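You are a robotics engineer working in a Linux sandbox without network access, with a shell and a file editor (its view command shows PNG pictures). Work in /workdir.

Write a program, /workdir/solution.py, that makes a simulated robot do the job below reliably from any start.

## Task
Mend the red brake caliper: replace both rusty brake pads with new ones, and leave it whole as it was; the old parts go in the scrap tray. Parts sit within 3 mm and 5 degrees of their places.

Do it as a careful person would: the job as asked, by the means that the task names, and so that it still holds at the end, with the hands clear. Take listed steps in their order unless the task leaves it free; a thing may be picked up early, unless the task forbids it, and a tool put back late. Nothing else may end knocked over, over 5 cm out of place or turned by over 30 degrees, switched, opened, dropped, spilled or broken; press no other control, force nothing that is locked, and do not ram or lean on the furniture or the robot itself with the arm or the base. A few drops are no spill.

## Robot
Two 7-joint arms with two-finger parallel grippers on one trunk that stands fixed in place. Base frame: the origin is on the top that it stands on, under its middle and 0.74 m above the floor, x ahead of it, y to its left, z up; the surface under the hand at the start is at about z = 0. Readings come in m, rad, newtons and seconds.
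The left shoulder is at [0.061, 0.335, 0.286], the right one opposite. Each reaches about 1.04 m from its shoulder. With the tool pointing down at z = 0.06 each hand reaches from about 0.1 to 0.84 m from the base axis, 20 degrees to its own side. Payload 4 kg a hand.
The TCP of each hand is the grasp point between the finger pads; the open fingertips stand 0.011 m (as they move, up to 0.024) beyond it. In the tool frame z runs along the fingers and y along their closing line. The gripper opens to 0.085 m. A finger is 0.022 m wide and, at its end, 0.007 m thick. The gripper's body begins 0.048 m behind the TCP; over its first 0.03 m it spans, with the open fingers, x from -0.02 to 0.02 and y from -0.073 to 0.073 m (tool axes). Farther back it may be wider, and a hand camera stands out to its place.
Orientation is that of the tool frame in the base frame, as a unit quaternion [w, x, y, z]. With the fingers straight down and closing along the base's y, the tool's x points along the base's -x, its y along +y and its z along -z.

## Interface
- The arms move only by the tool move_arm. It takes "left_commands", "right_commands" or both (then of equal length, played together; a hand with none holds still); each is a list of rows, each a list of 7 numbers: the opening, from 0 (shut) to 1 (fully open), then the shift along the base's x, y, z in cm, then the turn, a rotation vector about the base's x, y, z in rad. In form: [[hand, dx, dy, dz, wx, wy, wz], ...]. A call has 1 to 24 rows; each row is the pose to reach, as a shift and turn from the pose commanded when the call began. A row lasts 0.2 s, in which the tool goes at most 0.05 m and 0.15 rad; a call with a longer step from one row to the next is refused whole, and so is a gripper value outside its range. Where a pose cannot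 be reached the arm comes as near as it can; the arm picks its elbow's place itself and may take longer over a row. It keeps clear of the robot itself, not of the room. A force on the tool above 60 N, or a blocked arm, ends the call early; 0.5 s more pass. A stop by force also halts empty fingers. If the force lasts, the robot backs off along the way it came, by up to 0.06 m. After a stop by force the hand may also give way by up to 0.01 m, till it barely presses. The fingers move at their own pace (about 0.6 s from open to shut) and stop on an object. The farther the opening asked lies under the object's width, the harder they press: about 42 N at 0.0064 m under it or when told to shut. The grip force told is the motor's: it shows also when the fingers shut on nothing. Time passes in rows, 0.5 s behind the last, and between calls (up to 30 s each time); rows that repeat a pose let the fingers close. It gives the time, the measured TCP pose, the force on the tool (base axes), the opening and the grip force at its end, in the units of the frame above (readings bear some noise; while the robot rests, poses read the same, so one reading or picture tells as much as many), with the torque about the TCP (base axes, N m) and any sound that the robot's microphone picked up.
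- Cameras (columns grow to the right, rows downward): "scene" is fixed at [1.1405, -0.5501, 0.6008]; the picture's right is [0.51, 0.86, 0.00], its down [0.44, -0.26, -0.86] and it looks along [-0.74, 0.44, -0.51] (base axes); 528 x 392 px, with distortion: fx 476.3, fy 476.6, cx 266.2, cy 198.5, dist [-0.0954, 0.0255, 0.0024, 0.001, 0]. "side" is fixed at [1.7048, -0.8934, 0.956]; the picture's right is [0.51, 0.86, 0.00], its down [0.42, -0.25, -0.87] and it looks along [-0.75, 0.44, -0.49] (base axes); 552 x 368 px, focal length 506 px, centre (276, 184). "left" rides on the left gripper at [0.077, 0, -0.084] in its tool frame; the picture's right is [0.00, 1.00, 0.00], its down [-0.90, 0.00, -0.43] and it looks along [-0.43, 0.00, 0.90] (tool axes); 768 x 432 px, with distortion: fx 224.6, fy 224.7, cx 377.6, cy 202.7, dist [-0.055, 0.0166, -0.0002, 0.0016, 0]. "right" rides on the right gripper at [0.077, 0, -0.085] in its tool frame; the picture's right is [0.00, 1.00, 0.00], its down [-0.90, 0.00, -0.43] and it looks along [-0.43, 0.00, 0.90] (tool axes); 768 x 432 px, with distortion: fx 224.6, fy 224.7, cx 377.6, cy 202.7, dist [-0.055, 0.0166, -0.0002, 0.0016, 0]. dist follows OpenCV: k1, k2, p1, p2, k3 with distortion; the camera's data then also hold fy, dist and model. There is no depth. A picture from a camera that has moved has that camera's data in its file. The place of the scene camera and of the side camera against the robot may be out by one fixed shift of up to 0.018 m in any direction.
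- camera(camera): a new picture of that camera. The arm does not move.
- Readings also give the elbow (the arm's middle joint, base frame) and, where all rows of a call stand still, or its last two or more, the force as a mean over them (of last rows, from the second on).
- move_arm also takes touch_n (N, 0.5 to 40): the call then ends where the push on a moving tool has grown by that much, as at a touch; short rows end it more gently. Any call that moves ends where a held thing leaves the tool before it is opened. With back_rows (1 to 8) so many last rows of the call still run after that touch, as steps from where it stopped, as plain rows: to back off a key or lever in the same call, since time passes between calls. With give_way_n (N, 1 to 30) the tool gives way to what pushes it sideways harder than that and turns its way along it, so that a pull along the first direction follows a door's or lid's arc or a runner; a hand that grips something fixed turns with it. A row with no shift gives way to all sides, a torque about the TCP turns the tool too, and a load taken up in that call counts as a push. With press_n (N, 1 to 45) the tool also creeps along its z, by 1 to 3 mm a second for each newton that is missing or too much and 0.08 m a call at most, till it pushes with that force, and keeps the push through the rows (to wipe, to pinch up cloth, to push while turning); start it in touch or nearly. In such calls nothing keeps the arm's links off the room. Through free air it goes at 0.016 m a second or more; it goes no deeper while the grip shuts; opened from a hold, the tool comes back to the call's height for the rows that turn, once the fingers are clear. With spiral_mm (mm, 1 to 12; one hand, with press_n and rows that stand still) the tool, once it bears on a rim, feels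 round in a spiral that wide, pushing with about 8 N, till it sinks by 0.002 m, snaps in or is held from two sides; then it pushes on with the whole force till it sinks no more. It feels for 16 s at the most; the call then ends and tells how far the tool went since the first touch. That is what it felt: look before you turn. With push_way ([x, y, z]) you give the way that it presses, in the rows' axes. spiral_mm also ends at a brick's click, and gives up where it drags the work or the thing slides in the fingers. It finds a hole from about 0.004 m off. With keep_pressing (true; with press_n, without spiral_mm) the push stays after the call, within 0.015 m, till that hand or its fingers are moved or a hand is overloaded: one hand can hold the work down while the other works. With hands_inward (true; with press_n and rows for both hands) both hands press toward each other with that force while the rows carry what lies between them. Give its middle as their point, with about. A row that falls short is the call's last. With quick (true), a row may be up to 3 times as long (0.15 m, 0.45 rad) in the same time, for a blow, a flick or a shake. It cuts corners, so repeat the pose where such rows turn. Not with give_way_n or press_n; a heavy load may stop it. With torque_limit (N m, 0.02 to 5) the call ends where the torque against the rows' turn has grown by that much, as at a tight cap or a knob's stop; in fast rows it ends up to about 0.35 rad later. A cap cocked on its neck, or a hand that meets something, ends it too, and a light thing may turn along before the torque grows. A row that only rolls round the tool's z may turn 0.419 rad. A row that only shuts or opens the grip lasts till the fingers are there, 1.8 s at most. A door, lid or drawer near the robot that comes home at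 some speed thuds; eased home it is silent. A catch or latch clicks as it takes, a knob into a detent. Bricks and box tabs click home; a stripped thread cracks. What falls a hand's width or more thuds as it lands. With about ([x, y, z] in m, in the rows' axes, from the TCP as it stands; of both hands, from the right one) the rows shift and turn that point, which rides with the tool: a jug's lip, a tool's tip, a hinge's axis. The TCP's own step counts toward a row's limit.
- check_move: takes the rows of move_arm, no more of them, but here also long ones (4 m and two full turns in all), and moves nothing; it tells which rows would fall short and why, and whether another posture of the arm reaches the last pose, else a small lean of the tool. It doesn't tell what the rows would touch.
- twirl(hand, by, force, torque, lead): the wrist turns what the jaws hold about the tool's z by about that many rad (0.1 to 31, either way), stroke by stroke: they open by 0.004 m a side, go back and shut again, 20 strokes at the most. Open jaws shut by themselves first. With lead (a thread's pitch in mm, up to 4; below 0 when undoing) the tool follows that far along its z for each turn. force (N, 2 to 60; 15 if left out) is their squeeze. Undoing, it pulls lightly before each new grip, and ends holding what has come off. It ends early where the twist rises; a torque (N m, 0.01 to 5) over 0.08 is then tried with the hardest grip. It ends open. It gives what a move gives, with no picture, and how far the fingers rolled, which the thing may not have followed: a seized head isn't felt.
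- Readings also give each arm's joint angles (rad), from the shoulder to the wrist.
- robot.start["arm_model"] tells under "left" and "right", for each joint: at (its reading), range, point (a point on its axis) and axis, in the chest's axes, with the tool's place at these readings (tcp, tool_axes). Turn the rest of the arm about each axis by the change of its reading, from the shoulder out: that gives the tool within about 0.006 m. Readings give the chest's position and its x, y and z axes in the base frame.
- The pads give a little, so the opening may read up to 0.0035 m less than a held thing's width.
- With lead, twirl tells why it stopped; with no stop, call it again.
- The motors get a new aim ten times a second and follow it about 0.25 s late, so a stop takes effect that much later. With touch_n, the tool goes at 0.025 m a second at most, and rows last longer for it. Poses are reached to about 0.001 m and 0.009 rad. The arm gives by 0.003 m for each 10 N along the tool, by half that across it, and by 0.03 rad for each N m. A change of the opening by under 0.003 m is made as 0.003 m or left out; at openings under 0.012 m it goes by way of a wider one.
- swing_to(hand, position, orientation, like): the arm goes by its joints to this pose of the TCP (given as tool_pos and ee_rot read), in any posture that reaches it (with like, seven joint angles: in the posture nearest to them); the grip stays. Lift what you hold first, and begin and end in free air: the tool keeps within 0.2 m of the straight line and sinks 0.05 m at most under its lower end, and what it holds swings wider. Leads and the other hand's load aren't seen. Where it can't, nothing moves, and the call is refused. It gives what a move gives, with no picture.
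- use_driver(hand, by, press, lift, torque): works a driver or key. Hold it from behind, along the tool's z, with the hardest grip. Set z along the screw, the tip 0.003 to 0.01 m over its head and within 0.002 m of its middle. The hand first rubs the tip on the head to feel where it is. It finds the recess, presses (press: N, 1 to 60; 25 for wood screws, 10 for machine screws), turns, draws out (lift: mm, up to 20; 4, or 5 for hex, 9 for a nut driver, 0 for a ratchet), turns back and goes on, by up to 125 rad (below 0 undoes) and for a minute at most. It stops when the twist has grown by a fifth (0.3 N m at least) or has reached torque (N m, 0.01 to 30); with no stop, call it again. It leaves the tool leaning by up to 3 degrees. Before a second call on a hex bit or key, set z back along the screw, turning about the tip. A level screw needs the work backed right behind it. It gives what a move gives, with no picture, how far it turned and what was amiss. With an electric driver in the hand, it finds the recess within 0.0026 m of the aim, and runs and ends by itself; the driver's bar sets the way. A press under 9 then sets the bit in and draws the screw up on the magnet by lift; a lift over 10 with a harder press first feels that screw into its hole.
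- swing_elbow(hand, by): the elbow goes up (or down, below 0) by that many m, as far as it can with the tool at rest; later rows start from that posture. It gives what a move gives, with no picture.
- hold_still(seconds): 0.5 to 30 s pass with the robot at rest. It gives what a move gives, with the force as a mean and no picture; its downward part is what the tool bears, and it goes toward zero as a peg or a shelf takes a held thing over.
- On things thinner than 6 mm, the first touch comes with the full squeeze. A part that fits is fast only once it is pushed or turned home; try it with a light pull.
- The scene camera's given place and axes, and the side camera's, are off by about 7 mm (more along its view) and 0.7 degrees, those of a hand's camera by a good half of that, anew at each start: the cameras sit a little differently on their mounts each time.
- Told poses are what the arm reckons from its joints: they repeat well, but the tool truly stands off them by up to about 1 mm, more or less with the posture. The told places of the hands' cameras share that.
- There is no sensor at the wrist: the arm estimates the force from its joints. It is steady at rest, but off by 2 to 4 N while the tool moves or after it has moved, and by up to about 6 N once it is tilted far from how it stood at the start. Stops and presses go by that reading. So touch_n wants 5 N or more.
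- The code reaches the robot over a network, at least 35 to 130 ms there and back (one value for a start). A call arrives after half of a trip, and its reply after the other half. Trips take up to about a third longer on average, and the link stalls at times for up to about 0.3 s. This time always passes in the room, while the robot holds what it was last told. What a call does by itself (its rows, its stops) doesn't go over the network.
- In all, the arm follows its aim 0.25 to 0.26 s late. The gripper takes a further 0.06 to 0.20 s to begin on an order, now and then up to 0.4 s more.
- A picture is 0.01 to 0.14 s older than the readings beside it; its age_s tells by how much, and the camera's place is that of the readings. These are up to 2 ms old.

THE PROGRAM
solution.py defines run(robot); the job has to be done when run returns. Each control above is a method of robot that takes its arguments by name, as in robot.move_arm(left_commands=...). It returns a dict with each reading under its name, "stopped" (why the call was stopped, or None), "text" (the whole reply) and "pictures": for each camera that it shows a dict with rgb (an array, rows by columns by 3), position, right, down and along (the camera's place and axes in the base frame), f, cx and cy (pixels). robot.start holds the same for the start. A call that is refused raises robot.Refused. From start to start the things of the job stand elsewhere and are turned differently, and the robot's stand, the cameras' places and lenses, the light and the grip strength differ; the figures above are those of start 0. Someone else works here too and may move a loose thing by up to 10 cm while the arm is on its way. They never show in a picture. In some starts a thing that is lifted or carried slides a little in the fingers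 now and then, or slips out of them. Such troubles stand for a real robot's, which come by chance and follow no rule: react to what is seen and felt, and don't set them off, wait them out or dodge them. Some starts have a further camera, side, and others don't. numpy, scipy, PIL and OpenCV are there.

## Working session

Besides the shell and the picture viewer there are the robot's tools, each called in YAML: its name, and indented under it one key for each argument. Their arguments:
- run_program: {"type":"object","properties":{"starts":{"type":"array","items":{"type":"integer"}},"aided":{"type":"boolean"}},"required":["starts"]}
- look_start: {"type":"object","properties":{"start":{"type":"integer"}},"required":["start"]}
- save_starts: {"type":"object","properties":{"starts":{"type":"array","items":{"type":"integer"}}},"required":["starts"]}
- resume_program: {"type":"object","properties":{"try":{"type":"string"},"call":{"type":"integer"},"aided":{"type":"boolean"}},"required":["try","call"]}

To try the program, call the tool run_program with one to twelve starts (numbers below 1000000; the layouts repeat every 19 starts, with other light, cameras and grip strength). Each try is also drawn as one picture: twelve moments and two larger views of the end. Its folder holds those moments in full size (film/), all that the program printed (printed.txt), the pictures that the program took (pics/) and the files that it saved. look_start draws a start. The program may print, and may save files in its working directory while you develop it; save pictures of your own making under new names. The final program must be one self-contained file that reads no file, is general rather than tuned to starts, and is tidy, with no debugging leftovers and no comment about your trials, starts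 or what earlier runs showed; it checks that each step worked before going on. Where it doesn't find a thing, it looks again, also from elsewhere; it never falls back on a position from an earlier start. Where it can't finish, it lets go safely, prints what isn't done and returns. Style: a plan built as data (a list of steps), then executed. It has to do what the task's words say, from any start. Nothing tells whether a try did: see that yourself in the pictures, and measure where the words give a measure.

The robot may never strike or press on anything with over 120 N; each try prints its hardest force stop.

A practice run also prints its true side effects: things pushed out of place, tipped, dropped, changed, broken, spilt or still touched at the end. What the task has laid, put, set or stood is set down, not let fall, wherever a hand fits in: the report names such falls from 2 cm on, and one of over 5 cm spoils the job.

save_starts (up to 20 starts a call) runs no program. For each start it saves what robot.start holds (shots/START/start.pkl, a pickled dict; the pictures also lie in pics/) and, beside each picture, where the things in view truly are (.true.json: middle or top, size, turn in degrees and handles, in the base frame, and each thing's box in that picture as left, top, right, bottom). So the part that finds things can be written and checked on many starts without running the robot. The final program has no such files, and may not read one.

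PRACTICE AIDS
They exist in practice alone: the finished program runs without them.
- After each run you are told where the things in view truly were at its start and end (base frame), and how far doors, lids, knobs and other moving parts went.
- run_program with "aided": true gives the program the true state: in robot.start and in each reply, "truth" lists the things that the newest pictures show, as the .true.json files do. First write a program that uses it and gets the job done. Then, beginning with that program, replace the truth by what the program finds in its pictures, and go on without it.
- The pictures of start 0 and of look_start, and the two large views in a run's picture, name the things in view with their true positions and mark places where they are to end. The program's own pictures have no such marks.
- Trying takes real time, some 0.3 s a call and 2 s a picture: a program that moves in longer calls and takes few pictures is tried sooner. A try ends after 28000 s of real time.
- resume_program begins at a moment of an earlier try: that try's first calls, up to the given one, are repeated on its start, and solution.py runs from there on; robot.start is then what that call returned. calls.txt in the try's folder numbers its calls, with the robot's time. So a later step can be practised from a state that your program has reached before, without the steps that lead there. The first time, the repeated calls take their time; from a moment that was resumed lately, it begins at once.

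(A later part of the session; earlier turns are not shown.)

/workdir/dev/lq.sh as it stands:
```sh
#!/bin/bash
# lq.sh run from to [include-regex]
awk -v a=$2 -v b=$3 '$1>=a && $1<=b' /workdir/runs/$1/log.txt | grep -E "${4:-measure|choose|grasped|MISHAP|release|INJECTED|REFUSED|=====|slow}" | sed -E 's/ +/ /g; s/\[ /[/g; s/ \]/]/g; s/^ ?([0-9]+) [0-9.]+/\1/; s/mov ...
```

```bash
cd /workdir && cat src/g_job.py
```

```text
# ------------------------------------------------------------------------------------------ job

LENS_PLAY = 4, 4, 8, 0.008, 0.008, 0.008

# How well the pictures bear out a pose.
Sight = namedtuple("Sight", "merit pose")


class Job:
    """What is known of the bench, and the steps of the repair."""

    def __init__(self, robot):
        self.robot, self.worker = robot, None
        self.hands = [Hand(robot, side) for side in ("left", "right")]
        self.caliper, self.rack = Thing("caliper", caliper_shape()), Thing("rack", rack_shape())
        self.tray = Thing("scrap tray", tray_shape())
        self.parts = {part.name: part for part in (
            Clip("clip"), Spring("spring"), Pin("first pin"), Pin("second pin"), Pad("first old pad", "rust", 8),
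            Pad("second old pad", "rust", 8), Pad("first new pad", "blue", 15), Pad("second new pad", "blue", 15))}
        body = Thing("robot", body_shape([hand.shoulder for hand in self.hands]), np.eye(4))
        self.bench = Bench(body, [self.caliper, self.rack, self.tray, *self.parts.values()])

    # Finding the furniture

    def survey(self):
        """Finds the caliper, the rack and the tray, and learns how the hand camera sits on its mount."""
        for hand in self.hands:
            hand.move(raised(hand.aim, max(0, 420 - hand.aim[2, 3])))
        views = next(filter(None, map(self.overview, self.sightings())), None)
        if not views:
            raise GiveUp("the caliper was not found")
        self.bench.learn(views)
        self.find_stand(self.tray, views)
        self.find_rack(views)
        self.bench.learn(views)
        close = self.worker.look(apply(self.caliper.pose, (0, 0, 70)), 165, 4, self.caliper)
        clip, merits = self.parts["clip"], []
        for _ in range(2):
            self.caliper.pose = self.caliper.pose @ turn("z", 180)
            self.fill_seats()
            merits.append(search(clip, close, self.bench.others(clip), [clip.seat], np.eye(3), FLAT)[1])
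        self.caliper.pose = self.caliper.pose @ turn("z", 180 * (merits[0] > merits[1]))
        self.fill_seats()
        if self.calibrate(views + close, (6, 4, 3, 2, 2)) < 0.45:
            raise GiveUp("the caliper does not look as expected")
        self.fill_seats()
        self.bench.learn(views + close)

    def sightings(self):
        """Places where the caliper may stand, from one camera after the other."""
        for name in ("scene", *self.robot.start["pictures"]):
            view = View(self.robot.camera(camera=name)["pictures"][name])
            view.tones -= view.wood()
            for pose in self.bench.patches(self.caliper, np.nan_to_num(self.bench.paint(view, "red", 60), nan=1), 2):
                if min(norm(pose[:2, 3] - hand.shoulder[:2]) for hand in self.hands) < 700:
                    yield pose

    def overview(self, guess):
        """Looks at a place from high up with the nearer arm; gives the views if the caliper is there."""
        hand, idle = sorted(self.hands, key=lambda hand: norm(guess[:2, 3] - hand.shoulder[:2]))
        self.worker = Worker(hand, self.bench)
        idle.swing(shift(400, idle.shoulder[1], 420) @ turn("z", 180) @ DOWN)
        hand.swing(shift(400, hand.shoulder[1], 380) @ turn("z", 180) @ DOWN)
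        views = self.worker.look(guess[:3, 3] + (0, 0, 40), 430, 3)
        guesses = around(guess, range(-60, 61, 20), range(0, 180, 15))
        if views:
            search(self.caliper, views, [], guesses, np.eye(3), 8 * FLAT)
            turned = [Thing("caliper", self.caliper.solids, self.caliper.pose @ turn("z", yaw)) for yaw in (0, 90)]
            fits = [refine(thing, list(map(copy, views)), [], thing.pose, 8 * FLAT, LENS_PLAY, (8, 6, 4, 3))[0]
                    for thing in turned]
            self.caliper.pose = self.caliper.pose @ turn("z", 90 * np.argmax(fits))
            if self.calibrate(views, (8, 6, 4, 3)) > 0.5:
                return views
        self.caliper.pose = None

    def calibrate(self, views, reaches):
        """Fits the caliper and the camera's seat on its mount to the views, and tells how well that went."""
        caliper = self.caliper
        fit, move = refine(caliper, views, self.bench.others(caliper), caliper.pose, 8 * FLAT, LENS_PLAY, reaches)
        self.worker.lens = self.worker.lens @ move
        return fit

    def fill_seats(self):
        seats = {"clip": shift(-41, 0, 106), "spring": shift(z=84), "first pin": shift(2, -PIN_Y, PIN_Z),
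                 "second pin": shift(2, PIN_Y, PIN_Z)}
        for name, yaw in (("first", 180), ("second", 0)):
            seats[name + " old pad"] = seats[name + " new pad"] = turn("z", yaw) @ shift(-26, 0, 40)
        for name, part in self.parts.items():
            part.seat = self.caliper.pose @ seats[name]
            part.pose = part.pose if "new" in name else part.seat

    def find_stand(self, thing, views, colour="steel", merit=0.14):
        """Finds the rack or the tray as a gap in the wood with its telling colour; else looks from other places."""
        mark = Thing(thing.name, [solid for solid in thing.solids if solid.colour == colour])
        for offset in (-300, 0), (300, 0), (0, -200), (0, 200), None:
            thing.pose, others, sights = None, self.bench.others(thing), []
            for patch in self.bench.patches(thing, ~(self.bench.wood | self.bench.footprints(others))):
                gain, _ = search(thing, views, others, around(patch, [0], range(0, 360, 30)), np.eye(3), 8 * FLAT)
                fit = best_fit(thing, views, others, scatter(thing.pose), 5 * FLAT)
                _, match = search(mark, views, [thing, *others], [thing.pose], np.eye(3), 0 * FLAT)
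                sights.append(Sight(gain * fit * match, thing.pose))
            best = max(sights, key=lambda sight: sight.merit)
            thing.pose = best.pose if best.merit > merit else None
            if thing.pose is not None:
                return
            if offset:
                views = views + self.worker.look(apply(self.caliper.pose, (*offset, 0)), 420, 1)
                self.bench.learn(views)
        raise GiveUp(f"the {thing.name} was not found")

    def find_rack(self, views):
        """Finds the rack with the new pads in it; the nearer pad is the first."""
        pads = [solid.moved(slot) for slot in RACK_SLOTS for solid in pad_shape("blue", 15)]
        loaded = Thing("rack", rack_shape() + pads)
        self.find_stand(loaded, views, "blue", 0.05)
        self.rack.pose = loaded.pose
        slots = sorted(loaded.pose @ RACK_SLOTS, key=lambda slot: norm(slot[:3, 3] - self.worker.hand.shoulder))
        self.parts["first new pad"].pose, self.parts["second new pad"].pose = slots

    def track_tray(self, views):
        """Follows the tray if it has been moved, and tells whether it has stayed in its place."""
        tray, before, contents = self.tray, self.tray.pose, self.in_tray()
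        for attempt in range(4):
            if attempt:
                views = self.worker.look(apply(before, tray.middle), 260 + 50 * attempt, 2, tray)
                guesses = around(before, range(-140, 141, 20), range(-75, 76, 15))
                others = self.bench.others(tray, *contents)
                search(tray, views, others, guesses, np.eye(3), 8 * FLAT, self.bench.is_bare)
            if self.refit_tray(views):
                break
        else:
            self.find_stand(tray, views)
        stayed = norm(apply(before, tray.corners) - apply(tray.pose, tray.corners), axis=1).max() < 10
        for part in () if stayed else contents:
            part.pose = tray.pose @ inv(before) @ part.pose
        return stayed

    def refit_tray(self, views):
        """Fits the tray to the views if they show it about where it is believed to be, and tells whether they do."""
        tray, before = self.tray, self.tray.pose
        seen = best_fit(tray, views, self.bench.others(tray), scatter(before), 4 * FLAT) > 0.45
        tray.pose = tray.pose if seen else before
        return seen

    def in_tray(self):
        return [part for part in self.parts.values() if part is not self.worker.held and self.is_scrapped(part)]

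    # Finding the parts

    def find(self, part, sides):
        """Looks from so many sides where the part should be, then around there, then all over the bench."""
        expected, under, look = part.pose, part.centre * (1, 1, 0), self.worker.look
        if self.measure(part, look(part.centre, 170, sides, part)):
            return
        elsewhere = [(thing.centre, 400, 2000) for thing in (self.caliper, self.rack, self.tray)]
        for place, distance, within in (under, 280, 170), (under, 420, 2000), *elsewhere:
            part.pose, views = expected, look(place, distance, 3, part)
            self.bench.learn(views)
            hints = self.hints(part, views, within)
            for _ in range(3):
                merit, part.pose = self.spot(part, views, hints)
                if merit == -np.inf:
                    break
                hints = hints[norm(hints[:, :2] - part.centre[:2], axis=1) > part.radius]
                if self.measure(part, look(part.centre, 170, 4, part)):
                    return
        raise GiveUp(f"the {part.name} was not found")

    def hints(self, part, views, within):
        """Places around the part where the views show its colour, and nothing else accounts for that."""
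        self.refit_tray(views)
        others = self.bench.others(part)
        evidence = (Evidence(view, part, others, part.centre[None], within, self.bench.is_bare) for view in views)
        hints = np.vstack([np.zeros((0, 6)), *(e.hints(60) for e in evidence)])
        hints = hints[np.unique(np.rint(hints[:, :3] / 8), axis=0, return_index=True)[1]]
        return hints[norm(hints[:, :2] - part.centre[:2], axis=1) < within + part.radius]

    def spot(self, part, views, hints):
        """The merit and the pose in which the part, lying in some way at one of the hints, best explains the views."""
        others, is_bare, sights = self.bench.others(part), self.bench.is_bare, [self.probe(part, views)]
        for lie in part.lies if len(hints) else ():
            places = hints[:, :3] + hints[:, 3:] * (1, 1, 0) * apply(lie, part.middle)[2]
            guesses = [shift(*place) @ turn("z", yaw) @ lie for place in places for yaw in range(0, 360, 20)]
            search(part, views, others, guesses, np.eye(3), FREE * (8, 8, 8, 10, 10, 10), is_bare)
            if search(part, views, others, part.doubles(), np.eye(3), FREE * (4, 4, 4, 6, 6, 6), is_bare)[0] > 0.08:
                sights.append(self.judge(part, views, [part.pose]))
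        return max(sights, key=lambda sight: sight.merit)

    def probe(self, part, views):
        """The merit and the pose of a pin that the views show in its hole; no merit otherwise."""
        others, axes, believed = self.bench.others(part), part.seat[:3, :3], part.pose
        if isinstance(part, Pin):
            gain = search(part, views, others, part.lodgings(), axes, ALONG + SLACK, self.bench.is_bare)[0]
            starts = [part.pose @ shift(slide) for slide in (0, -2, 2, -4.5, 4.5)]
            merit = best_fit(part, views, others, starts, ALONG + SLACK, axes, (3, 2, 2)) + 2 * gain
            out = part.stand_out()
            if merit > 0.85 and out is not None:
                return Sight(merit, part.in_hole(max(out, 0), *part.tilts() * (out > 30)))
        return Sight(-np.inf, believed)

    def measure(self, part, views):
        """Fits the part to close views, and tells whether they bear that out."""
        believed, seats = part.pose, [part.seat] if norm(part.seat[:2, 3] - part.pose[:2, 3]) < 30 else []
        if part.centre[2] > 50:
            merit, part.pose = self.probe(part, views)
            if merit > 0:
                return True
        landings = [self.bench.landing(part, pose, 40) for pose, tilt in part.toppled() if tilt < 65]
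        guesses = [believed, *(pose for pose in landings if pose is not None)]
        search(part, views, self.bench.others(part), guesses, np.eye(3), 4 * FREE, self.bench.is_bare)
        sight = self.judge(part, views, [part.pose, believed, *seats])
        if sight.merit < max(1.3, part.MERIT + 0.6) and not part.is_seated():
            part.pose = believed
            sight = max(sight, self.spot(part, views, self.hints(part, views, 70)), key=lambda sight: sight.merit)
        if isinstance(part, Pin):
            other_way = [sight.pose @ turn("z", 180) @ shift(slide) for slide in (0, -4, 4)]
            sight = max(sight, self.judge(part, views, other_way), key=lambda sight: sight.merit)
        part.pose = min((sight.pose @ twin for twin in part.TWINS), key=lambda twin: norm(gap(twin, believed)[3:]))
        return sight.merit > (0.5 if part.is_seated() else part.MERIT) or self.measure_tipped(part, views)

    def measure_tipped(self, part, views):
        """Fits a spring that lies tipped on the pads. It mirrors the caliper then, so only its outline tells."""
        others = self.bench.others(part)
        return isinstance(part, Spring) and best_fit(part, views, others, part.lodgings(), 2 * FREE) > 0.65

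    def judge(self, part, views, starts):
        """Fits the part freely, then to its seat or onto what it lies on if it is near."""
        others, is_bare = self.bench.others(part), self.bench.is_bare
        fit = best_fit(part, views, others, starts, 2 * FREE)
        free, (level, tilt) = part.pose, part.toppled()[0]
        landing = self.bench.landing(part, level, 6)
        if part.is_seated() or part.is_at(raised(part.seat, -4), 3, 8):  # Nothing can lie deeper than its seat.
            part.pose = part.seat
        elif tilt < 15 and landing is not None:
            search(part, views, others, [landing], np.eye(3), 2 * FLAT, is_bare)
            resting = best_fit(part, views, others, [part.pose], 2 * FLAT, reaches=(3, 2, 2)) + 0.15
            fit, part.pose = (resting, part.pose) if resting > fit else (fit, free)
        sinking = apply(raised(part.pose, -np.arange(40)), part.hull)
        room = self.bench.clearance(sinking, others, hilly=False).min(1)
        adrift = max(-sinking[0, :, 2].min(), -room[0] - 5, np.argmax(np.r_[room, 0] < 0.5), 4) - 4
        gain = search(part, views, others, [part.pose], np.eye(3), 0 * FREE, is_bare)[0]
        return Sight(fit + 2 * gain - adrift / 6, part.pose)

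    def is_out(self, part):
        """Whether the part lies low, beside the caliper."""
        points = apply(inv(self.caliper.pose) @ part.pose, part.hull)
        return points[:, 2].min() < 8 and np.abs(points[:, :2]).max(1).min() > 70

    def is_scrapped(self, part):
        points = apply(inv(self.tray.pose) @ part.pose, part.hull)
        return np.all(np.abs(points[:, :2]) < (87, 67)) and points[:, 2].min() < 15

    def is_seated(self, part):
        return part.is_seated()

    def is_home(self, pin):
        """Whether the pin sits in its seat, and was last pushed rather than twisted."""
< truncated lines 260-273 >
...ch(part, views, others, [planned], np.eye(3), 6 * FLAT, self.bench.is_bare)
            if best_fit(part, views, others, [planned, part.pose], 3 * FLAT) < 0.35 or not part.is_at(planned, 6, 8):
                raise Mishap(f"the {part.name} is not where it was")
            part.pose = planned
        worker.grasp(part, grip)
        worker.lift()

    def put_aside(self, part):
        """Sets the part on a free bit of the bench, as near as can be to lying ready to be fitted."""
        worker, ready = self.worker, part.rests[0]
        grips = [worker.grip] if worker.held else list(worker.reachable(part, part.pose, part.grips))
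        fitting = [grip._replace(cost=choice.cost) for grip, sitting in part.bench_grips([ready], 75)
                   if grip.exact and (choice := worker.pair(part, [sitting], *part.targets()))]
        righting = [grip for grip, _ in part.bench_grips([ready, *part.leans], 50)]
        stages = (fitting, ready), *itertools.product((righting, part.grips[:60]), part.lies)

        def is_handy(goal):
            """Whether the part can be seen there and taken again, even if it comes to lie a little off."""
            jogs = [shift(*goal[:3, 3] + (x, y, 0)) @ turn("z", x * y / 9) @ frame(goal[:3, :3])
                    for x in both(6) for y in both(6)]
            offers = (worker.reachable(part, jog, wanted) for jog in jogs)
            takes = (worker.pair(part, offer, *part.targets()) if wanted is fitting else any(offer) for offer in offers)
            return all(takes) and len(Worker(worker.hand, self.bench).viewpoints(goal[:3, 3], 170, 2, part)) == 2

        if not worker.held:
            part.been.append(part.centre)
        for wanted, rest in stages if grips else ():
            goals, costs = self.bench.spots(part, rest, self.caliper.centre, worker.hand.shoulder)
            if not wanted or not len(goals):
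                continue
            costs += np.min([grip.cost + worker.hand.strain(goals @ grip.pose) for grip in wanted], 0)
            choice = worker.pair(part, grips, goals[:, None], costs + part.visits(goals[:, :3, 3]), True, is_handy)
            if choice:
                self.take(part, choice.grip)
                worker.go(hover(choice.goal @ worker.grip.pose))
                return worker.set_down(choice.goal)
        self.drag(part)

    def drag(self, part):
        """Puts the shut fingers on a loose part that they cannot get around, and draws it toward where they can."""
        worker, hand = self.worker, self.worker.hand
        steps = np.vstack([ring((0, 0), length, 24) for length in (35, 70, 110, 160, 220)])
        ways = np.array([[shift(*step * share) @ part.pose for share in np.linspace(1, 0, 7)] for step in steps])
        room = self.bench.clearance(apply(raised(ways, 3), part.hull), self.bench.others(part), far=3).min(-1)
        ends = apply(ways[:, 0], part.middle[None])[:, 0]
        brink = np.maximum(70 - self.bench.distance(self.bench.free)[self.bench.cells(ends)], 0)
        drawbacks = part.visits(ends) + brink / 10
        grips = [grip for grip, _ in (*part.bench_grips([part.pose], 18), *part.bench_grips(part.rests[:1], 50))]
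        havens = [k for k in np.flatnonzero((room[:, 0] > 2) & (drawbacks == 0))
                  if any(worker.reachable(part, ways[k, 0], grips[:60]))]
        stretch = np.abs(norm(ends[:, :2] - hand.shoulder[:2], axis=1) - 450)
        remaining = norm(steps[:, None] - steps[havens], axis=2).min(1) if havens else stretch
        costs = drawbacks + remaining / 15 + norm(steps, axis=1) / 50 + room[:, -1] - room.min(1)
        choice = not worker.held and part.centre[2] < 45 and worker.choose(part, part.touches(), ways, costs)
        if not choice or part.visits(part.centre[None]) > 6:
            self.bench.slope(part.centre)
        worker.expect(choice, f"there is no way to move the {part.name}")
        hand.opening, start = 0, part.pose @ choice.grip.pose
        worker.go(hover(start))
        worker.feel(raised(start, 20), raised(start, -8), force=6, pace=3)
        hand.move(choice.goal @ inv(part.pose) @ hand.aim, pace=5, press_n=8, push_way=[0, 0, -1])
        part.pose = choice.goal
        part.been.append(part.centre)
        worker.expect(hand.move(hover(hand.pose), pace=10))

    def scrap(self, pad):
        """Leans the pad into a clear part of the tray and lets it slide off the fingers."""
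        worker, goals, costs = self.worker, [], []
        if not worker.held:
            self.track_tray(worker.look(self.tray.centre, 230, 1, self.tray))
        for x, y, yaw, side in itertools.product(range(-40, 41, 10), (-12, 0, 12), range(0, 360, 30), SIDES):
            flat = shift(x, y, 4) @ turn("z", yaw) @ pad.rests[1 + (side < 0)]
            margin = (np.array([81, 61]) - np.abs(apply(flat, pad.corners)[:, :2])).min()
            place = apply(self.tray.pose, (x, y, 5))
            crowding = sum(max(0, 80 - norm(place - other.centre)) for other in self.in_tray())
            for lean in (0, 45, 55) if margin > 4 else ():
                goals.append([self.tray.pose @ raised(flat, 2) @ turn("y", -side * lean)])
                costs.append(max(0, 12 - margin) / 5 + crowding / 10 + (40 - abs(x)) / 20 + (lean > 45))
        choice = worker.choose(pad, pad.grips, goals, costs, True)
        if not choice:
            return self.put_aside(pad)
        self.take(pad, choice.grip)
        worker.go(hover(choice.goal @ worker.grip.pose))
        if self.track_tray([worker.picture()]):
            worker.set_down(choice.goal)

    def fetch(self, part):
        """Takes the part so that it can be fitted and gives the goal; else sets it down for a new grip."""
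        worker, grips = self.worker, [grip for grip in part.grips if grip.exact]
        choice = (not worker.held or worker.grip.exact) and worker.choose(part, grips, *part.targets())
        if not choice:
            return self.put_aside(part)
        self.take(part, choice.grip)
        return choice.goal

    def fit(self, part):
        """Lowers a pad, the spring or the clip into its seat, shifting it a little when it catches."""
        worker, hand, entry = self.worker, self.worker.hand, part.ENTRY
        goal = self.fetch(part)
        if goal is None:
            return

        def tool(offset):
            return shift(*part.seat[:3, :3] @ (np.array(offset) + (*trim, 0))) @ goal @ worker.grip.pose

        def height():
            return (hand.pose @ inv(worker.grip.pose))[2, 3] - goal[2, 3]

        for attempt, trim in enumerate(itertools.islice(part.trims, entry.tries)):
            worker.feel(tool(entry.way[0]), force=20) if attempt else worker.go(tool(entry.way[0]))
            hand.settle(tool(entry.way[0]))
            if not worker.feel(*map(tool, entry.way[1:]), pace=3):
                continue
            hand.settle(tool(entry.way[-1]))
            hand.heard = ""
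            worker.feel(tool((*entry.way[-1][:2], -5)), force=8, pace=2.5)
            if entry.force and height() < entry.entered and "snap" not in hand.heard:
                worker.feel(tool((*entry.way[-1][:2], -14)), force=entry.force, pace=2)
            if entry.sound in hand.heard and height() < entry.landed:
                worker.expect(hand.move(raised(hand.pose, 0.5)))
                return worker.release()
        worker.grip = worker.grip._replace(exact=False)
        raise Mishap(f"the {part.name} does not go in")

    def work(self, pin, end):
        """Grips a pin that is in its hole, straightens it, and twists it along till it stands out by so much.

        It is put aside if it comes out, or if it hangs by its tip so that it cannot be straightened.
        """
        worker, hand, out = self.worker, self.worker.hand, pin.stand_out()
        head, neck = (51 - np.clip(min(out, end), 0, 4), 11, 7, 17), (23.5, 6, 12, 11)
        holds = (neck, head) if end > 90 else (head, neck)
        for lean, (station, width, lead, swing), share in itertools.product((15, 45), holds, (1, 0.7, 0.45)):
            grips = pin.grips_at(station, width, pitches=range(-lean, lean + 1, 15))
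            choice = worker.choose(pin, grips, [pin.stroke(out, end, share * swing)])
            if choice:
                worker.grasp(pin, choice.grip)
                worker.expect(hand.move(choice.goal @ inv(pin.pose) @ hand.aim, pace=4))
                worker.twist(pin.seat, end - out, lead, share * swing)
                if pin.stand_out() is not None:
                    return worker.release()
                pin.unroll(-hand.pose[:3, 2])
                worker.grip = worker.grip._replace(pose=inv(pin.pose) @ hand.pose, rise=7, exact=False)
                worker.lift()
                break
        worker.expect(worker.held or out > 70, f"the {pin.name} is out of reach")
        self.put_aside(pin)

    def draw(self, pin):
        """Twists the pin out, first by its head, then with the fingers behind the head."""
        out = pin.stand_out()
        if out is None:
            return self.put_aside(pin)
        self.work(pin, 34 if out < 28 else 98)

    def insert(self, pin):
        """Starts the pin in its hole or pushes it on; if it is askew or pushing did not do, twists it on."""
        worker, out = self.worker, pin.stand_out()
        if out is None:
            return self.start(pin)
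        if out > pin.pushed_from - 3 or norm(pin.tilts()) > 4:
            pin.pushed_from = np.inf
            return self.work(pin, max(out - 30, 0) - 0.5)
        pin.pushed_from, pin.pose = out, pin.in_hole(out)
        knuckles = [grip._replace(pose=grip.pose @ shift(y=2), opening=0) for grip in pin.grips_at(68, 0, depth=15)]
        choice = worker.choose(pin, knuckles, [pin.stroke(out, -7, 0)])
        worker.expect(choice, f"the {pin.name} is out of reach")
        worker.hand.opening = 0
        worker.go(hover(pin.pose @ choice.grip.pose))
        worker.approach(pin.pose @ choice.grip.pose)
        worker.shove(pin.seat, out + 5)
        pin.pose = pin.seat
        worker.expect(worker.hand.move(hover(worker.hand.aim), pace=10))

    def start(self, pin):
        """Feels the tip into the hole, and twists the pin in till the hole bears it."""
        worker, hand = self.worker, self.worker.hand
        goal = self.fetch(pin)
        if goal is None:
            return
        worker.go(raised(goal, 10) @ worker.grip.pose)
        for z, y in itertools.islice(pin.trims, 6):
            before = shift(*pin.seat[:3, :3] @ (0, y, z)) @ goal
            worker.feel(before @ worker.grip.pose, force=25)
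            hand.settle(before @ worker.grip.pose)
            worker.feel(before @ shift(-20) @ worker.grip.pose, force=7, pace=2)
            if (inv(pin.seat) @ pin.pose)[0, 3] < 86.7:
                worker.twist(pin.pose, 48 - (inv(pin.seat) @ pin.pose)[0, 3], 7, 14)
                slides = [pin.pose @ shift(slide) for slide in range(0, 41, 2)]
                _, match = search(pin, [worker.picture()], self.bench.others(pin), slides, pin.pose[:3, :3], SLACK)
                if match > 0.6 and (inv(pin.seat) @ pin.pose)[0, 3] < 80:
                    pin.pushed_from = np.inf
                    return worker.release()
                break
        worker.feel(goal @ worker.grip.pose, force=40)
        worker.grip = worker.grip._replace(exact=False)
        raise Mishap(f"the {pin.name} does not go in")

    # Running the plan

    def perform(self, step):
        """Looks and acts in turn till the part is seen to be where the step wants it."""
        part, worker, trouble = self.parts[step.part], self.worker, None
        worker.hand.troubles.clear()
        for _ in range(36):
            try:
                if worker.hand.is_wound():
                    worker.unwind()
                if not worker.held:
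                    self.find(part, 4 if trouble else 2)
                    if step.is_done(self, part):
                        return
                step.act(self, part)
            except Mishap as mishap:
                trouble = mishap
                self.recover()
        raise GiveUp(trouble or f"the {part.name} did not stay in place")

    def recover(self):
        """Gets the hand clear after a mishap. It keeps a load that it still has, unless that is stuck."""
        worker, hand = self.worker, self.worker.hand
        part, up = worker.held, raised(hand.aim, np.clip(180 - hand.aim[2, 3], 0, 70))
        stuck = isinstance(part, Pin) and part.stand_out() is not None
        if part and (stuck or not worker.is_holding() or not hand.move(up, pace=8, touch_n=25)):
            hand.jaws(worker.grip.opening)
            worker.held, landing = None, self.bench.landing(part, part.pose, part.centre[2])
            part.pose = part.pose if stuck or landing is None else landing
        if not hand.move(up, pace=8, touch_n=15) and not hand.stopped:
            hand.swing(worker.home())

    def withdraw(self):
        """Sets down whatever is still held, if need be right where it is, and takes the hand away."""
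        worker, hand = self.worker, self.worker.hand
        for _ in range(3):
            try:
                if worker.held:
                    self.put_aside(worker.held)
                hand.opening = Hand.WIDE
                return worker.go(worker.home())
            except (Mishap, self.robot.Refused):
                self.recover()
        if worker.held:
            start = hand.aim
            hand.move(raised(start, -start[2, 3]), touch_n=8)
            hand.jaws(worker.grip.opening)
            hand.move(start, pace=10)


Step = namedtuple("Step", "words part act is_done")

PLAN = [
    Step("pull the clip off", "clip", Job.put_aside, Job.is_out),
    Step("draw the first pin", "first pin", Job.draw, Job.is_out),
    Step("draw the second pin", "second pin", Job.draw, Job.is_out),
    Step("lift the spring off", "spring", Job.put_aside, Job.is_out),
    Step("scrap the first old pad", "first old pad", Job.scrap, Job.is_scrapped),
    Step("scrap the second old pad", "second old pad", Job.scrap, Job.is_scrapped),
    Step("fit the first new pad", "first new pad", Job.fit, Job.is_seated),
    Step("fit the second new pad", "second new pad", Job.fit, Job.is_seated),
    Step("put the spring back", "spring", Job.fit, Job.is_seated),
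    Step("push the first pin home", "first pin", Job.insert, Job.is_home),
    Step("push the second pin home", "second pin", Job.insert, Job.is_home),
    Step("snap the clip on", "clip", Job.fit, Job.is_seated),
]


def run(robot):
    job, remaining = Job(robot), list(PLAN)
    try:
        job.survey()
        while remaining:
            job.perform(remaining[0])
            remaining.pop(0)
        print("Both pads are replaced and the caliper is whole again.")
    except (GiveUp, Mishap, robot.Refused) as reason:
        print(f"Stopped, because {reason}. Not done: {'; '.join(step.words for step in remaining)}.")
    finally:
        if job.worker:
            job.withdraw()
```

```bash
cd /workdir && cat src/e_bench.py | sed -n 1,368p
```

```text
# ---------------------------------------------------------------------------------------- bench

class Bench:
    """What stands where.

    Whatever is neither bare wood nor a known thing counts as a hill. Amid the wood it has upright
    sides, and is the higher the broader it is.
    """

    CELL, HALF, HILL = 5, 1100, 290

    def __init__(self, body, things):
        self.body, self.things = body, [body, *things]
        line = np.arange(-self.HALF, self.HALF, self.CELL, float)
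        self.grid = np.stack(np.meshgrid(line, line, [0], indexing="ij"), -1)[:, :, 0]
        self.wood = self.bare = self.free = np.zeros(self.grid.shape[:2], bool)
        self.hills = np.full(self.free.shape, self.HILL)

    def cells(self, points):
        cells = np.clip(np.rint((points[..., :2] + self.HALF) / self.CELL), 0, len(self.grid) - 1).astype(int)
        return cells[..., 0], cells[..., 1]

    def others(self, *things):
        return [thing for thing in self.things if thing.pose is not None and thing not in things]

    def is_bare(self, points, camera):
        """Whether the points lie on bare wood, with no hill between them and the camera."""
        ways = np.linspace(points, camera, 12)[1:-2]
        return self.bare[self.cells(points)] & np.all(ways[..., 2] >= self.hills[self.cells(ways)], 0)

    def distance(self, mask):
        """For each cell of the mask, how far it is to the nearest cell outside it."""
        return cv2.distanceTransform(mask.astype(np.uint8), cv2.DIST_L2, 5) * self.CELL

    def cover(self, groups):
        """The cells within the convex outlines of groups of points."""
        mask = np.zeros(self.free.shape, np.uint8)
        for points in filter(len, groups):
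            cv2.fillConvexPoly(mask, cv2.convexHull(np.ascontiguousarray(np.int32(self.cells(points)[::-1]).T)), 1)
        return mask > 0

    def footprints(self, things):
        return self.cover(apply(thing.pose, thing.corners) for thing in things)

    def paint(self, view, colour, height=0):
        """Where on a level plane the view shows the colour; not a number where it shows nothing."""
        plane = self.grid + [0, 0, height]
        pixels, depth = view.project(plane)
        near = view.shows(pixels) & (depth > 0) & (norm(plane - view.pose[:3, 3], axis=-1) < 3 * view.pose[2, 3])
        column, row = np.rint(pixels[near]).astype(int).T
        painted = np.full(self.free.shape, np.nan, np.float32)
        painted[near] = likeness(view.tones[row, column], colour)
        return painted

    def widen(self, mask, things):
        """The mask with the footprints of the things, and without small gaps."""
        mask = mask | (self.distance(~self.footprints(things)) < 15)
        return cv2.morphologyEx(np.uint8(mask), cv2.MORPH_CLOSE, np.ones((5, 5))) > 0

    def learn(self, views):
        """Takes as bare the wood that the views show and that under known things; around the robot it is free, too."""
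        for view in views:
            wood = cv2.morphologyEx(np.uint8(self.paint(view, "wood") > 0.5), cv2.MORPH_OPEN, np.ones((3, 3)))
            self.wood = self.wood | (wood > 0)
        self.bare = self.widen(self.bare | self.wood, self.others(self.body))
        self.free = self.widen(self.bare, [self.body])
        gaps = self.distance(~self.free & self.cover([self.grid[self.wood]]))
        walls = np.minimum(20 * gaps, 4 * cv2.dilate(gaps, np.ones((25, 25))))
        self.hills = np.minimum(np.maximum(walls, 2.5 * self.distance(~self.free)), self.HILL)

    def slope(self, place):
        """Takes the hills around a place as leaning back, the way a sign does."""
        self.learn([])
        near = norm(self.grid - place, axis=-1) < 200
        self.hills[near] = np.minimum(self.hills, 2.5 * self.distance(~self.free))[near]

    def patches(self, thing, marks, count=3):
        """Poses at which the thing's footprint covers a patch of marks that has none around it."""
        middle, half, merits = len(self.grid) // 2, thing.corners[:, :2].max(0), []
        near = self.grid[middle - 30:middle + 31, middle - 30:middle + 31]
        for yaw in range(0, 180, 10):
            beyond = (np.abs(apply(turn("z", -yaw), near)[..., :2]) - half).max(-1)
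            inside, around = beyond < -5, (beyond > 10) & (beyond < 30)
            merits.append(cv2.filter2D(np.float32(marks), -1, inside / inside.sum() - 2 * around / around.sum()))
        yaws, merit = 10 * np.argmax(merits, 0), np.max(merits, 0)
        for _ in range(count):
            cell = np.unravel_index(merit.argmax(), merit.shape)
            merit[norm(self.grid - self.grid[cell], axis=-1) < 100] = -np.inf
            yield shift(*self.grid[cell]) @ turn("z", yaws[cell])

    def clearance(self, points, things, margins=0, hilly=True, far=40):
        """How far each point is from the bench and, less its margin, from the things; negative inside them."""
        flat = points.reshape(-1, 3)
        room = np.full(len(flat), float(far))
        for thing in things:
            local, low, high = apply(inv(thing.pose), flat), thing.corners.min(0), thing.corners.max(0)
            near = np.flatnonzero(np.all((local > low - far) & (local < high + far), 1))
            for solid in thing.solids if len(near) else ():
                room[near] = np.minimum(room[near], (local[near] @ solid.planes[:, :3].T + solid.planes[:, 3]).max(1))
        heights = points[..., 2] - hilly * self.hills[self.cells(points)]
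        return np.minimum(room.reshape(heights.shape) - margins, heights)

    def landing(self, part, pose, fall):
        """Where the part comes to rest if it sinks straight down from about that pose, or None if not so soon."""
        poses = raised(pose, np.arange(-fall, 10, 0.25))
        free = self.clearance(apply(poses, part.hull), self.others(part), hilly=False).min(1) > -0.1
        return poses[np.flatnonzero(~free)[-1] + 1] if free[-1] and not free.all() else None

    def spots(self, part, rest, near, shoulder):
        """Poses within reach in which the part would rest well clear of everything, and a cost for each."""
        openness, reach = self.distance(self.free), norm(self.grid[..., :2] - shoulder[:2], axis=-1)
        room = np.minimum(openness - 25, self.distance(~self.footprints(self.others(part))))
        own_side = (np.abs(self.grid[..., 1] - shoulder[1]) < 480) & (self.grid[..., 0] > shoulder[0] - 100)
        places = self.grid[::4, ::4][((room > 30) & (reach < 900) & own_side)[::4, ::4]]
        ways = np.linspace(places, near, 16)[:12]
        costs = (norm(ways[0, :, :2] - near[:2], axis=1) / 150 + np.maximum(reach[self.cells(places)] - 780, 0) / 80
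                 + np.maximum(130 - openness[self.cells(ways)].min(0), 0) / 50)
        best = np.argsort(costs)[:600]
        turns = np.array([turn("z", yaw) @ rest @ twin for yaw in range(0, 360, 15) for twin in part.TWINS])
        poses = (np.array([shift(*place) for place in places[best]]).reshape(-1, 1, 4, 4) @ turns).reshape(-1, 4, 4)
        least = room[self.cells(apply(poses, part.hull))].min(1)
        costs = np.repeat(costs[best], len(turns)) + np.clip(50 - least, 0, None) / 20
        return poses[least > 18], costs[least > 18]


# ---------------------------------------------------------------------------------------- parts

# The tool's pose in the part's frame, the part's width there, the opening to come with, how far the
# hand may stay above that pose, a cost, and whether the part can be put into the caliper like that.
Grip = namedtuple("Grip", "pose width opening rise cost exact", defaults=[False])

# The way into a seat as offsets from it, the height from which on the part has entered, the force that
# then takes it home, the height and the sound that tell so, and how many catches a grip on it bears.
Entry = namedtuple("Entry", "way entered force landed sound tries")

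# Where to try next, across the seat, when a part catches.
TRIMS = (0, 0), (0, 0), (0, 1.5), (0, -1.5), (-1.2, 0), (1.2, 0), (-0.6, 2.8), (-0.6, -2.8)


def reach_for(point, lean, yaw, depth):
    """A tool pose that comes down on the point, which ends up depth beyond its centre point."""
    return shift(*point) @ lean @ turn("z", yaw) @ DOWN @ shift(z=-depth)


class Part(Thing):
    """A loose thing with its ways to be held and to lie, the handiest one first.

    TWINS are the turns that leave it looking the same, LEANS are the turns from which it falls into the
    handiest way, and MERIT is how well it has to match the pictures.
    """

    TWINS, LEANS, MERIT = (np.eye(4),), (), 0.8

    def __init__(self, name, solids, grips, rests):
        super().__init__(name, solids)
        self.seat, self.trims, self.been = None, itertools.cycle(TRIMS), []
        self.grips = [grip._replace(pose=twin @ grip.pose) for grip in grips for twin in self.TWINS]
        self.rests, self.leans = [*map(self.on_bench, rests)], [*map(self.on_bench, self.LEANS)]
        self.lies = self.rests[:1] + self.leans + self.rests[1:]
        self.hull = np.vstack([self.skin[0][::8], self.corners[ConvexHull(self.corners).vertices]])

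    def on_bench(self, lie):
        return shift(*-apply(lie, self.middle)[:2], -apply(lie, self.corners)[:, 2].min()) @ lie

    def bench_grips(self, rests, tilt):
        """The grips that clear the bench in one of the rests and lean no more than tilt, each also as it sits then."""
        for rest, twin, grip in itertools.product(rests, self.TWINS, self.grips):
            tool = rest @ twin @ grip.pose
            rise = max(1.5 - apply(tool, hand_points(grip.width))[:, 2].min(), 0)
            if rise < grip.rise + 1 and -tool[2, 2] > np.cos(np.radians(tilt)):
                yield grip, grip._replace(pose=inv(rest @ twin) @ raised(tool, rise))

    def touches(self):
        """Ways to put the shut fingers on the top of the part."""
        tops = apply(self.pose, self.skin[0][self.skin[1] @ self.pose[2, :3] > 0.7])
        leans = ("x", 0), *itertools.product("xy", (-20, 20, -38, 38))
        return [Grip(inv(self.pose) @ reach_for(top, turn("z", yaw) @ turn(*lean), 0, 27), 0, 0, 0,
                     norm(top - self.centre) / 20 + abs(lean[1]) / 20, False)
                for top in tops[::len(tops) // 12 + 1] for yaw in range(0, 360, 30) for lean in leans]

    def visits(self, places):
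        """A cost for each place, by how often the part has had to be moved on from there."""
        return sum(3 * (norm(places[:, :2] - been[:2], axis=1) < 40) for been in self.been)

    def way_out(self):
        """The shift that frees the part before it can be lifted."""
        return np.eye(4)

    def is_at(self, pose, millimetres, degrees):
        return any(norm(apply(pose @ twin, self.middle) - self.centre) < millimetres
                   and norm(gap(pose @ twin, self.pose)[3:]) < np.radians(degrees) for twin in self.TWINS)

    def is_seated(self):
        return self.is_at(self.seat, 2.2, 4.5)

    def targets(self):
        """The ways to bring the part to its seat, each as the poses to pass, and their costs; best is as it sat."""
        return [[self.seat @ twin] for twin in self.TWINS], 5 * np.arange(len(self.TWINS))

    def doubles(self):
        """The poses in which the part would look much the same as it does now."""
        return [self.pose]

    def toppled(self):
        """The part turned about its middle onto each of its rests, with the degrees it takes, nearest first."""
        results = []
        for twin, rest in itertools.product(self.TWINS, self.rests):
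            up = self.pose[:3, :3] @ (twin @ inv(rest))[:3, 2]
            axis, angle = np.cross(up, [0, 0, 1]), np.arccos(np.clip(up[2], -1, 1))
            tilt = nudge([0, 0, 0, *axis / (norm(axis) + 1e-9) * angle])
            results.append((shift(*self.centre) @ tilt @ shift(*-self.centre) @ self.pose, np.degrees(angle)))
        return sorted(results, key=lambda result: result[1])


class Pad(Part):
    """It is fitted by its top, entering clear of the caliper's bosses and then sliding down along them.

    Otherwise it can be held by the faces of its side, an ear or a corner, or across its edges.
    """

    MERIT = 0.55
    ENTRY = Entry([(4, 0, 72), (4, 0, 52), (-0.4, 0, 52)], entered=24, force=18, landed=15, sound="", tries=1)

    def __init__(self, name, colour, thickness):
        grips = [Grip(reach_for((thickness / 2, 0, 40), turn("x", lean), yaw, 17), thickness, thickness + 11, 3,
                      abs(lean) / 20, True)
                 for lean in (0, -5, 5, -12, 12) for yaw in (90, -90)]
        grips += [Grip(reach_for((width / 2, s * y, z), turn("x", -s * lean), yaw, depth), width, width + 11, 3, cost)
                  for y, z, width, depth, cost, leans in ((22, 28, thickness, 12, 2, (45, 90, 135)),
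                                                          (27, 57, 5, 18, 3, range(-45, 91, 22)),
                                                          (27, 10, thickness, 17, 3, range(68, 181, 22)))
                  for s in SIDES for lean in leans for yaw in (90, -90)]
        grips += [Grip(reach_for((4, 0, 34), turn("y", lean), yaw, 7), 76, Hand.WIDE, 13, 1.5)
                  for lean in (0, -20, 20, -45, 45, -65, 65, -90, 90, -115, 115, -135, 135) for yaw in (0, 180)]
        super().__init__(name, pad_shape(colour, thickness), grips, [np.eye(4), turn("y", 90), turn("y", -90)])


class Clip(Part):
    """It is fitted by the edges of its tab; otherwise it can be held by the ends of its bar or by its faces."""

    TWINS = np.eye(4), turn("z", 180)
    ENTRY = Entry([(-1.5, 0, 30), (-1.5, 0, 19), (0, 0, 19)], entered=12, force=40, landed=12, sound="snap", tries=8)

    def __init__(self, name):
        def rise(lean):
            return min(12, 5 + abs(lean - 90) // 7)

        grips = [Grip(reach_for((0, 0, 8), turn("y", -lean), yaw, 19), 20, 27, rise(lean), cost + (yaw != 0), lean < 40)
                 for lean, cost in ((30, 0), (20, 0.8), (45, 0.4), (0, 1), (65, 2), (90, 2), (120, 2))
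                 for yaw in (0, 180)]
        grips += [Grip(reach_for((0, 0, -8), turn("y", -lean), yaw, 12), 72, 82, rise(lean), 3)
                  for lean in range(0, 181, 30) for yaw in (0, 180)]
        grips += [Grip(reach_for((0, y, z), turn("x", lean), yaw, 17), width, width + 12, 3, 3.5)
                  for y, z, width, leans in ((0, 9, 6, range(-60, 61, 30)), (-27, -7, 2, range(30, 181, 30)))
                  for lean in leans for yaw in (90, -90)]
        super().__init__(name, clip_shape(), grips, [turn("y", 90), np.eye(4), turn("y", 180)])


class Spring(Part):
    """It is fitted by its knob; otherwise it can be held by the ends or the edges of its long arm."""

    TWINS, LEANS, MERIT = (np.eye(4), turn("z", 180)), (turn("y", 35), turn("y", 55)), 1.1
    ENTRY = Entry([(0, 0, 30), (0, 0, 12)], entered=0, force=0, landed=1.8, sound="", tries=8)

    def __init__(self, name):
        grips = [Grip(reach_for((0, 0, 16), turn("z", yaw) @ turn("y", lean), 0, 18), 14, 26, 3,
                      abs(lean) / 20 + yaw / 180, abs(lean) < 30)
                 for yaw in (0, 90) for lean in (0, -20, 20, -45, 45)]
        grips += [Grip(reach_for((0, 0, 8), turn("y", lean), yaw, 12), 71, 83, 5, 2.5)
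                  for lean in range(0, 181, 15) for yaw in (0, 180)]
        grips += [Grip(reach_for((0, 24, 7.5), turn("x", lean), yaw, 17), 16, 28, 3, 3.5)
                  for lean in range(-210, 31, 30) for yaw in (90, -90)]
        super().__init__(name, spring_shape(), grips, [np.eye(4), turn("y", 143.3), turn("y", 180)])

    def lodgings(self):
        """The poses that the spring can have on the pads when it has tipped about its short arm."""
        return [self.seat @ shift(0, y, 10) @ turn("x", side * tip) @ shift(z=-5.5)
                for y in (-4, 0, 4) for side in SIDES for tip in (38, 54)]


class Pin(Part):
    """Being round, it is always reckoned as turned so that its y axis is level.

    While it stands far out, it can tilt in the outer hole, whose middle lies HOLE along its seat.
    """

    LEANS = turn("y", -45), turn("y", 45)
    ROLLS = 0, -12, 12, -22, 22, -30, 30
    HOLE = 30.6

    def __init__(self, name):
        grips = [grip._replace(cost=grip.cost + cost, rise=7)
                 for station, cost in ((3, 0), (14, 0.6)) for grip in self.grips_at(station, 6, (0,))]
        grips += [Grip(grip.pose, width, width + 8, 7, grip.cost / 2 + 1.5 + abs(station - 15) / 30)
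                  for station, width in ((45, 11), (23, 6), (0, 6), (-20, 6), (-38, 6))
                  for grip in self.grips_at(station, width, (0, -24, 24, -45, 45), (0, -18, 18, -38, 38), 18)]
        super().__init__(name, pin_shape(), grips, [turn("y", -PIN_SLOPE)])
        self.pushed_from = np.inf

    @staticmethod
    def grips_at(station, width, rolls=ROLLS, pitches=(0, -15, 15), depth=17):
        return [Grip(reach_for((station, 0, 0), turn("x", roll) @ turn("y", pitch), yaw, depth), width, width + 15, 0,
                     abs(roll) / 20 + abs(pitch) / 15 + (yaw == 0) / 4, True)
                for roll in rolls for pitch in pitches for yaw in (180, 0)]

    def unroll(self, up=(0, 0, 1)):
        _, y, z = np.array(up) @ self.pose[:3, :3]
        self.pose = self.pose @ turn("x", np.degrees(np.arctan2(-y, z)))

    def stand_out(self):
        """How far the pin stands out of its seat, or None if it is not in that hole."""
        along, *aside = apply(inv(self.pose) @ self.seat, (self.HOLE, 0, 0))
        return self.HOLE - along if along > -57.5 and norm(aside) < 6 and norm(self.tilts()) < 45 else None

    def tilts(self):
        """By how many degrees the head droops and points aside."""
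        x, y, z = self.pose[:3, 0] @ self.seat[:3, :3]
        return np.degrees(np.arctan2([-z, y], x))

    def in_hole(self, out, droop=0, aside=0):
        return self.seat @ shift(self.HOLE) @ turn("z", aside) @ turn("y", droop) @ shift(out - self.HOLE)

    def way_out(self):
        depth, *aside = apply(inv(self.seat) @ self.pose, (-52, 0, 0))
        return shift(*self.pose[:3, 0] * (43 - depth)) if 0 < depth < 39 and norm(aside) < 6 else np.eye(4)

    def stroke(self, start, end, swing, roll=0):
        """The poses that the pin passes when it is worked along its hole."""
        return [self.in_hole(out) @ turn("x", roll + angle) for out in (start, end) for angle in (0, -swing, swing)]

    def targets(self):
        return [self.stroke(97, 50, 14, roll) for roll in self.ROLLS], np.abs(self.ROLLS) / 20

    def lodgings(self):
        """The poses that the pin can have in its hole."""
        tilts = list(itertools.product(range(-36, 37, 3), repeat=2))
        return [self.in_hole(out, *tilt) for out in range(0, 88, 2) for tilt in tilts
                if norm(tilt) <= np.interp(out, [30, 70, 82], [0, 6, 38])]

    def is_at(self, pose, millimetres, degrees):
        return (norm(pose[:3, 3] - self.pose[:3, 3]) < millimetres
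                and pose[:3, 0] @ self.pose[:3, 0] > np.cos(np.radians(degrees)))

    def is_seated(self):
        return self.is_at(self.seat, 1.5, 4.5)

    def doubles(self):
        self.unroll()
        return [self.pose @ shift(slide) @ turn("z", yaw) @ turn("y", slope)
                for slide in range(-60, 61, 5) for yaw in (0, 180) for slope in range(-40, 41, 20)]

    def toppled(self):
        self.unroll()
        return super().toppled()


@cache
def hand_points(opening, spacing=5):
    """Points on the fingers, the camera, the box opposite to it and the wrist, in the tool's frame."""
    solids = hand_shape(opening)
    wrist = [Solid("hand", box((35, 100), both(25), (-112, -68))),
             Solid("hand", box((-55, -35), both(20), (-112, -98))),
             Solid("hand", lathe(2, (0, 0), (-80, 42), (-140, 50), (-330, 50))),
             Solid("hand", lathe(2, (0, 0), (-135, 70), (-185, 70)))]
    return np.vstack([*(solid.points for solid in solids + wrist), surface(solids[1::2], spacing)[0],
                      surface(solids[::2], 2.4 * spacing)[0], surface(wrist, 5.6 * spacing)[0]])
```

```bash
cd /workdir && W=170 dev/lq.sh runs/051_start3003 915 1030 | head -150; ls runs/051_start3003 runs/051_start3003/v | head -80
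```

```text
runs/051_start3003:
calls.txt
film
film.png
lines.pkl
log.txt
pics
printed.txt
solution.py
start.pkl
step10.pkl
step11.pkl
v

runs/051_start3003/v:
0753.pkl
0755.pkl
0758.pkl
0798.pkl
0811.pkl
0813.pkl
0816.pkl
0818.pkl
0820.pkl
0847.pkl
0849.pkl
0851.pkl
0853.pkl
0896.pkl
0898.pkl
0900.pkl
0902.pkl
0923.pkl
0925.pkl
0927.pkl
0929.pkl
0933.pkl
0935.pkl
0940.pkl
1025.pkl
1027.pkl
1029.pkl
1031.pkl
1036.pkl
1038.pkl
1040.pkl
1042.pkl
1047.pkl
1049.pkl
1051.pkl
1053.pkl
1058.pkl
1060.pkl
1062.pkl
1064.pkl
1069.pkl
1071.pkl
1073.pkl
1075.pkl
1080.pkl
1082.pkl
1084.pkl
1086.pkl
1091.pkl
1093.pkl
1095.pkl
1097.pkl
1102.pkl
1104.pkl
1106.pkl
1108.pkl
1113.pkl
1115.pkl
1117.pkl
1119.pkl
1124.pkl
1126.pkl
1128.pkl
1130.pkl
1135.pklawk: fatal: cannot open file `/workdir/runs/runs/051_start3003/log.txt' for reading: No such file or directory
```

```bash
cd /workdir && cat dev/lq.sh; W=190 dev/lq.sh 051_start3003 915 1030 | head -150
```

```text
#!/bin/bash
# lq.sh run from to [include-regex]
awk -v a=$2 -v b=$3 '$1>=a && $1<=b' /workdir/runs/$1/log.txt | grep -E "${4:-measure|choose|grasped|MISHAP|release|INJECTED|REFUSED|=====|slow}" | sed -E 's/ +/ /g; s/\[ /[/g; s/ \]/]/g; s/^ ?([0-9]+) [0-9.]+/\1/; s/move_arm //; s/(first|second) //; s/true yaw/ty/; s/([0-9]{2,})\.[0-9]*/\1/g; s/ q \[.*//' | cut -c1-${W:-130} | uniq -f1 -c | sed -E 's/^ +1 //'
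929 measure pin True [192 -71 95] ypr [-89 0. 0.] seat [-0. 0. 0.] err [0.1 -0.4 -0.1] ty 0.0 tilt 89
929 ===== snap the clip on cpu 16 pics 21
935 measure clip True [440 -580 3.] ypr [105 90 0.] err [-0.5 0.4 0.] ty 105 tilt 90
935 choose grip [-20 0. 24] [5. -0. -8.7] w 20 cost 0.05 goal [164 -28 106] tool z [0. -5. -8.7]
949 grasped clip [433 -557 21] w 20
1020 ! [161 -9.7 116] [-3.1 2. -1.1] stopped in row 11 (right hand): the held thing left the tool; the commanded pose is now the measured one
1020 MISHAP in fit the clip slipped out of the fingers
```

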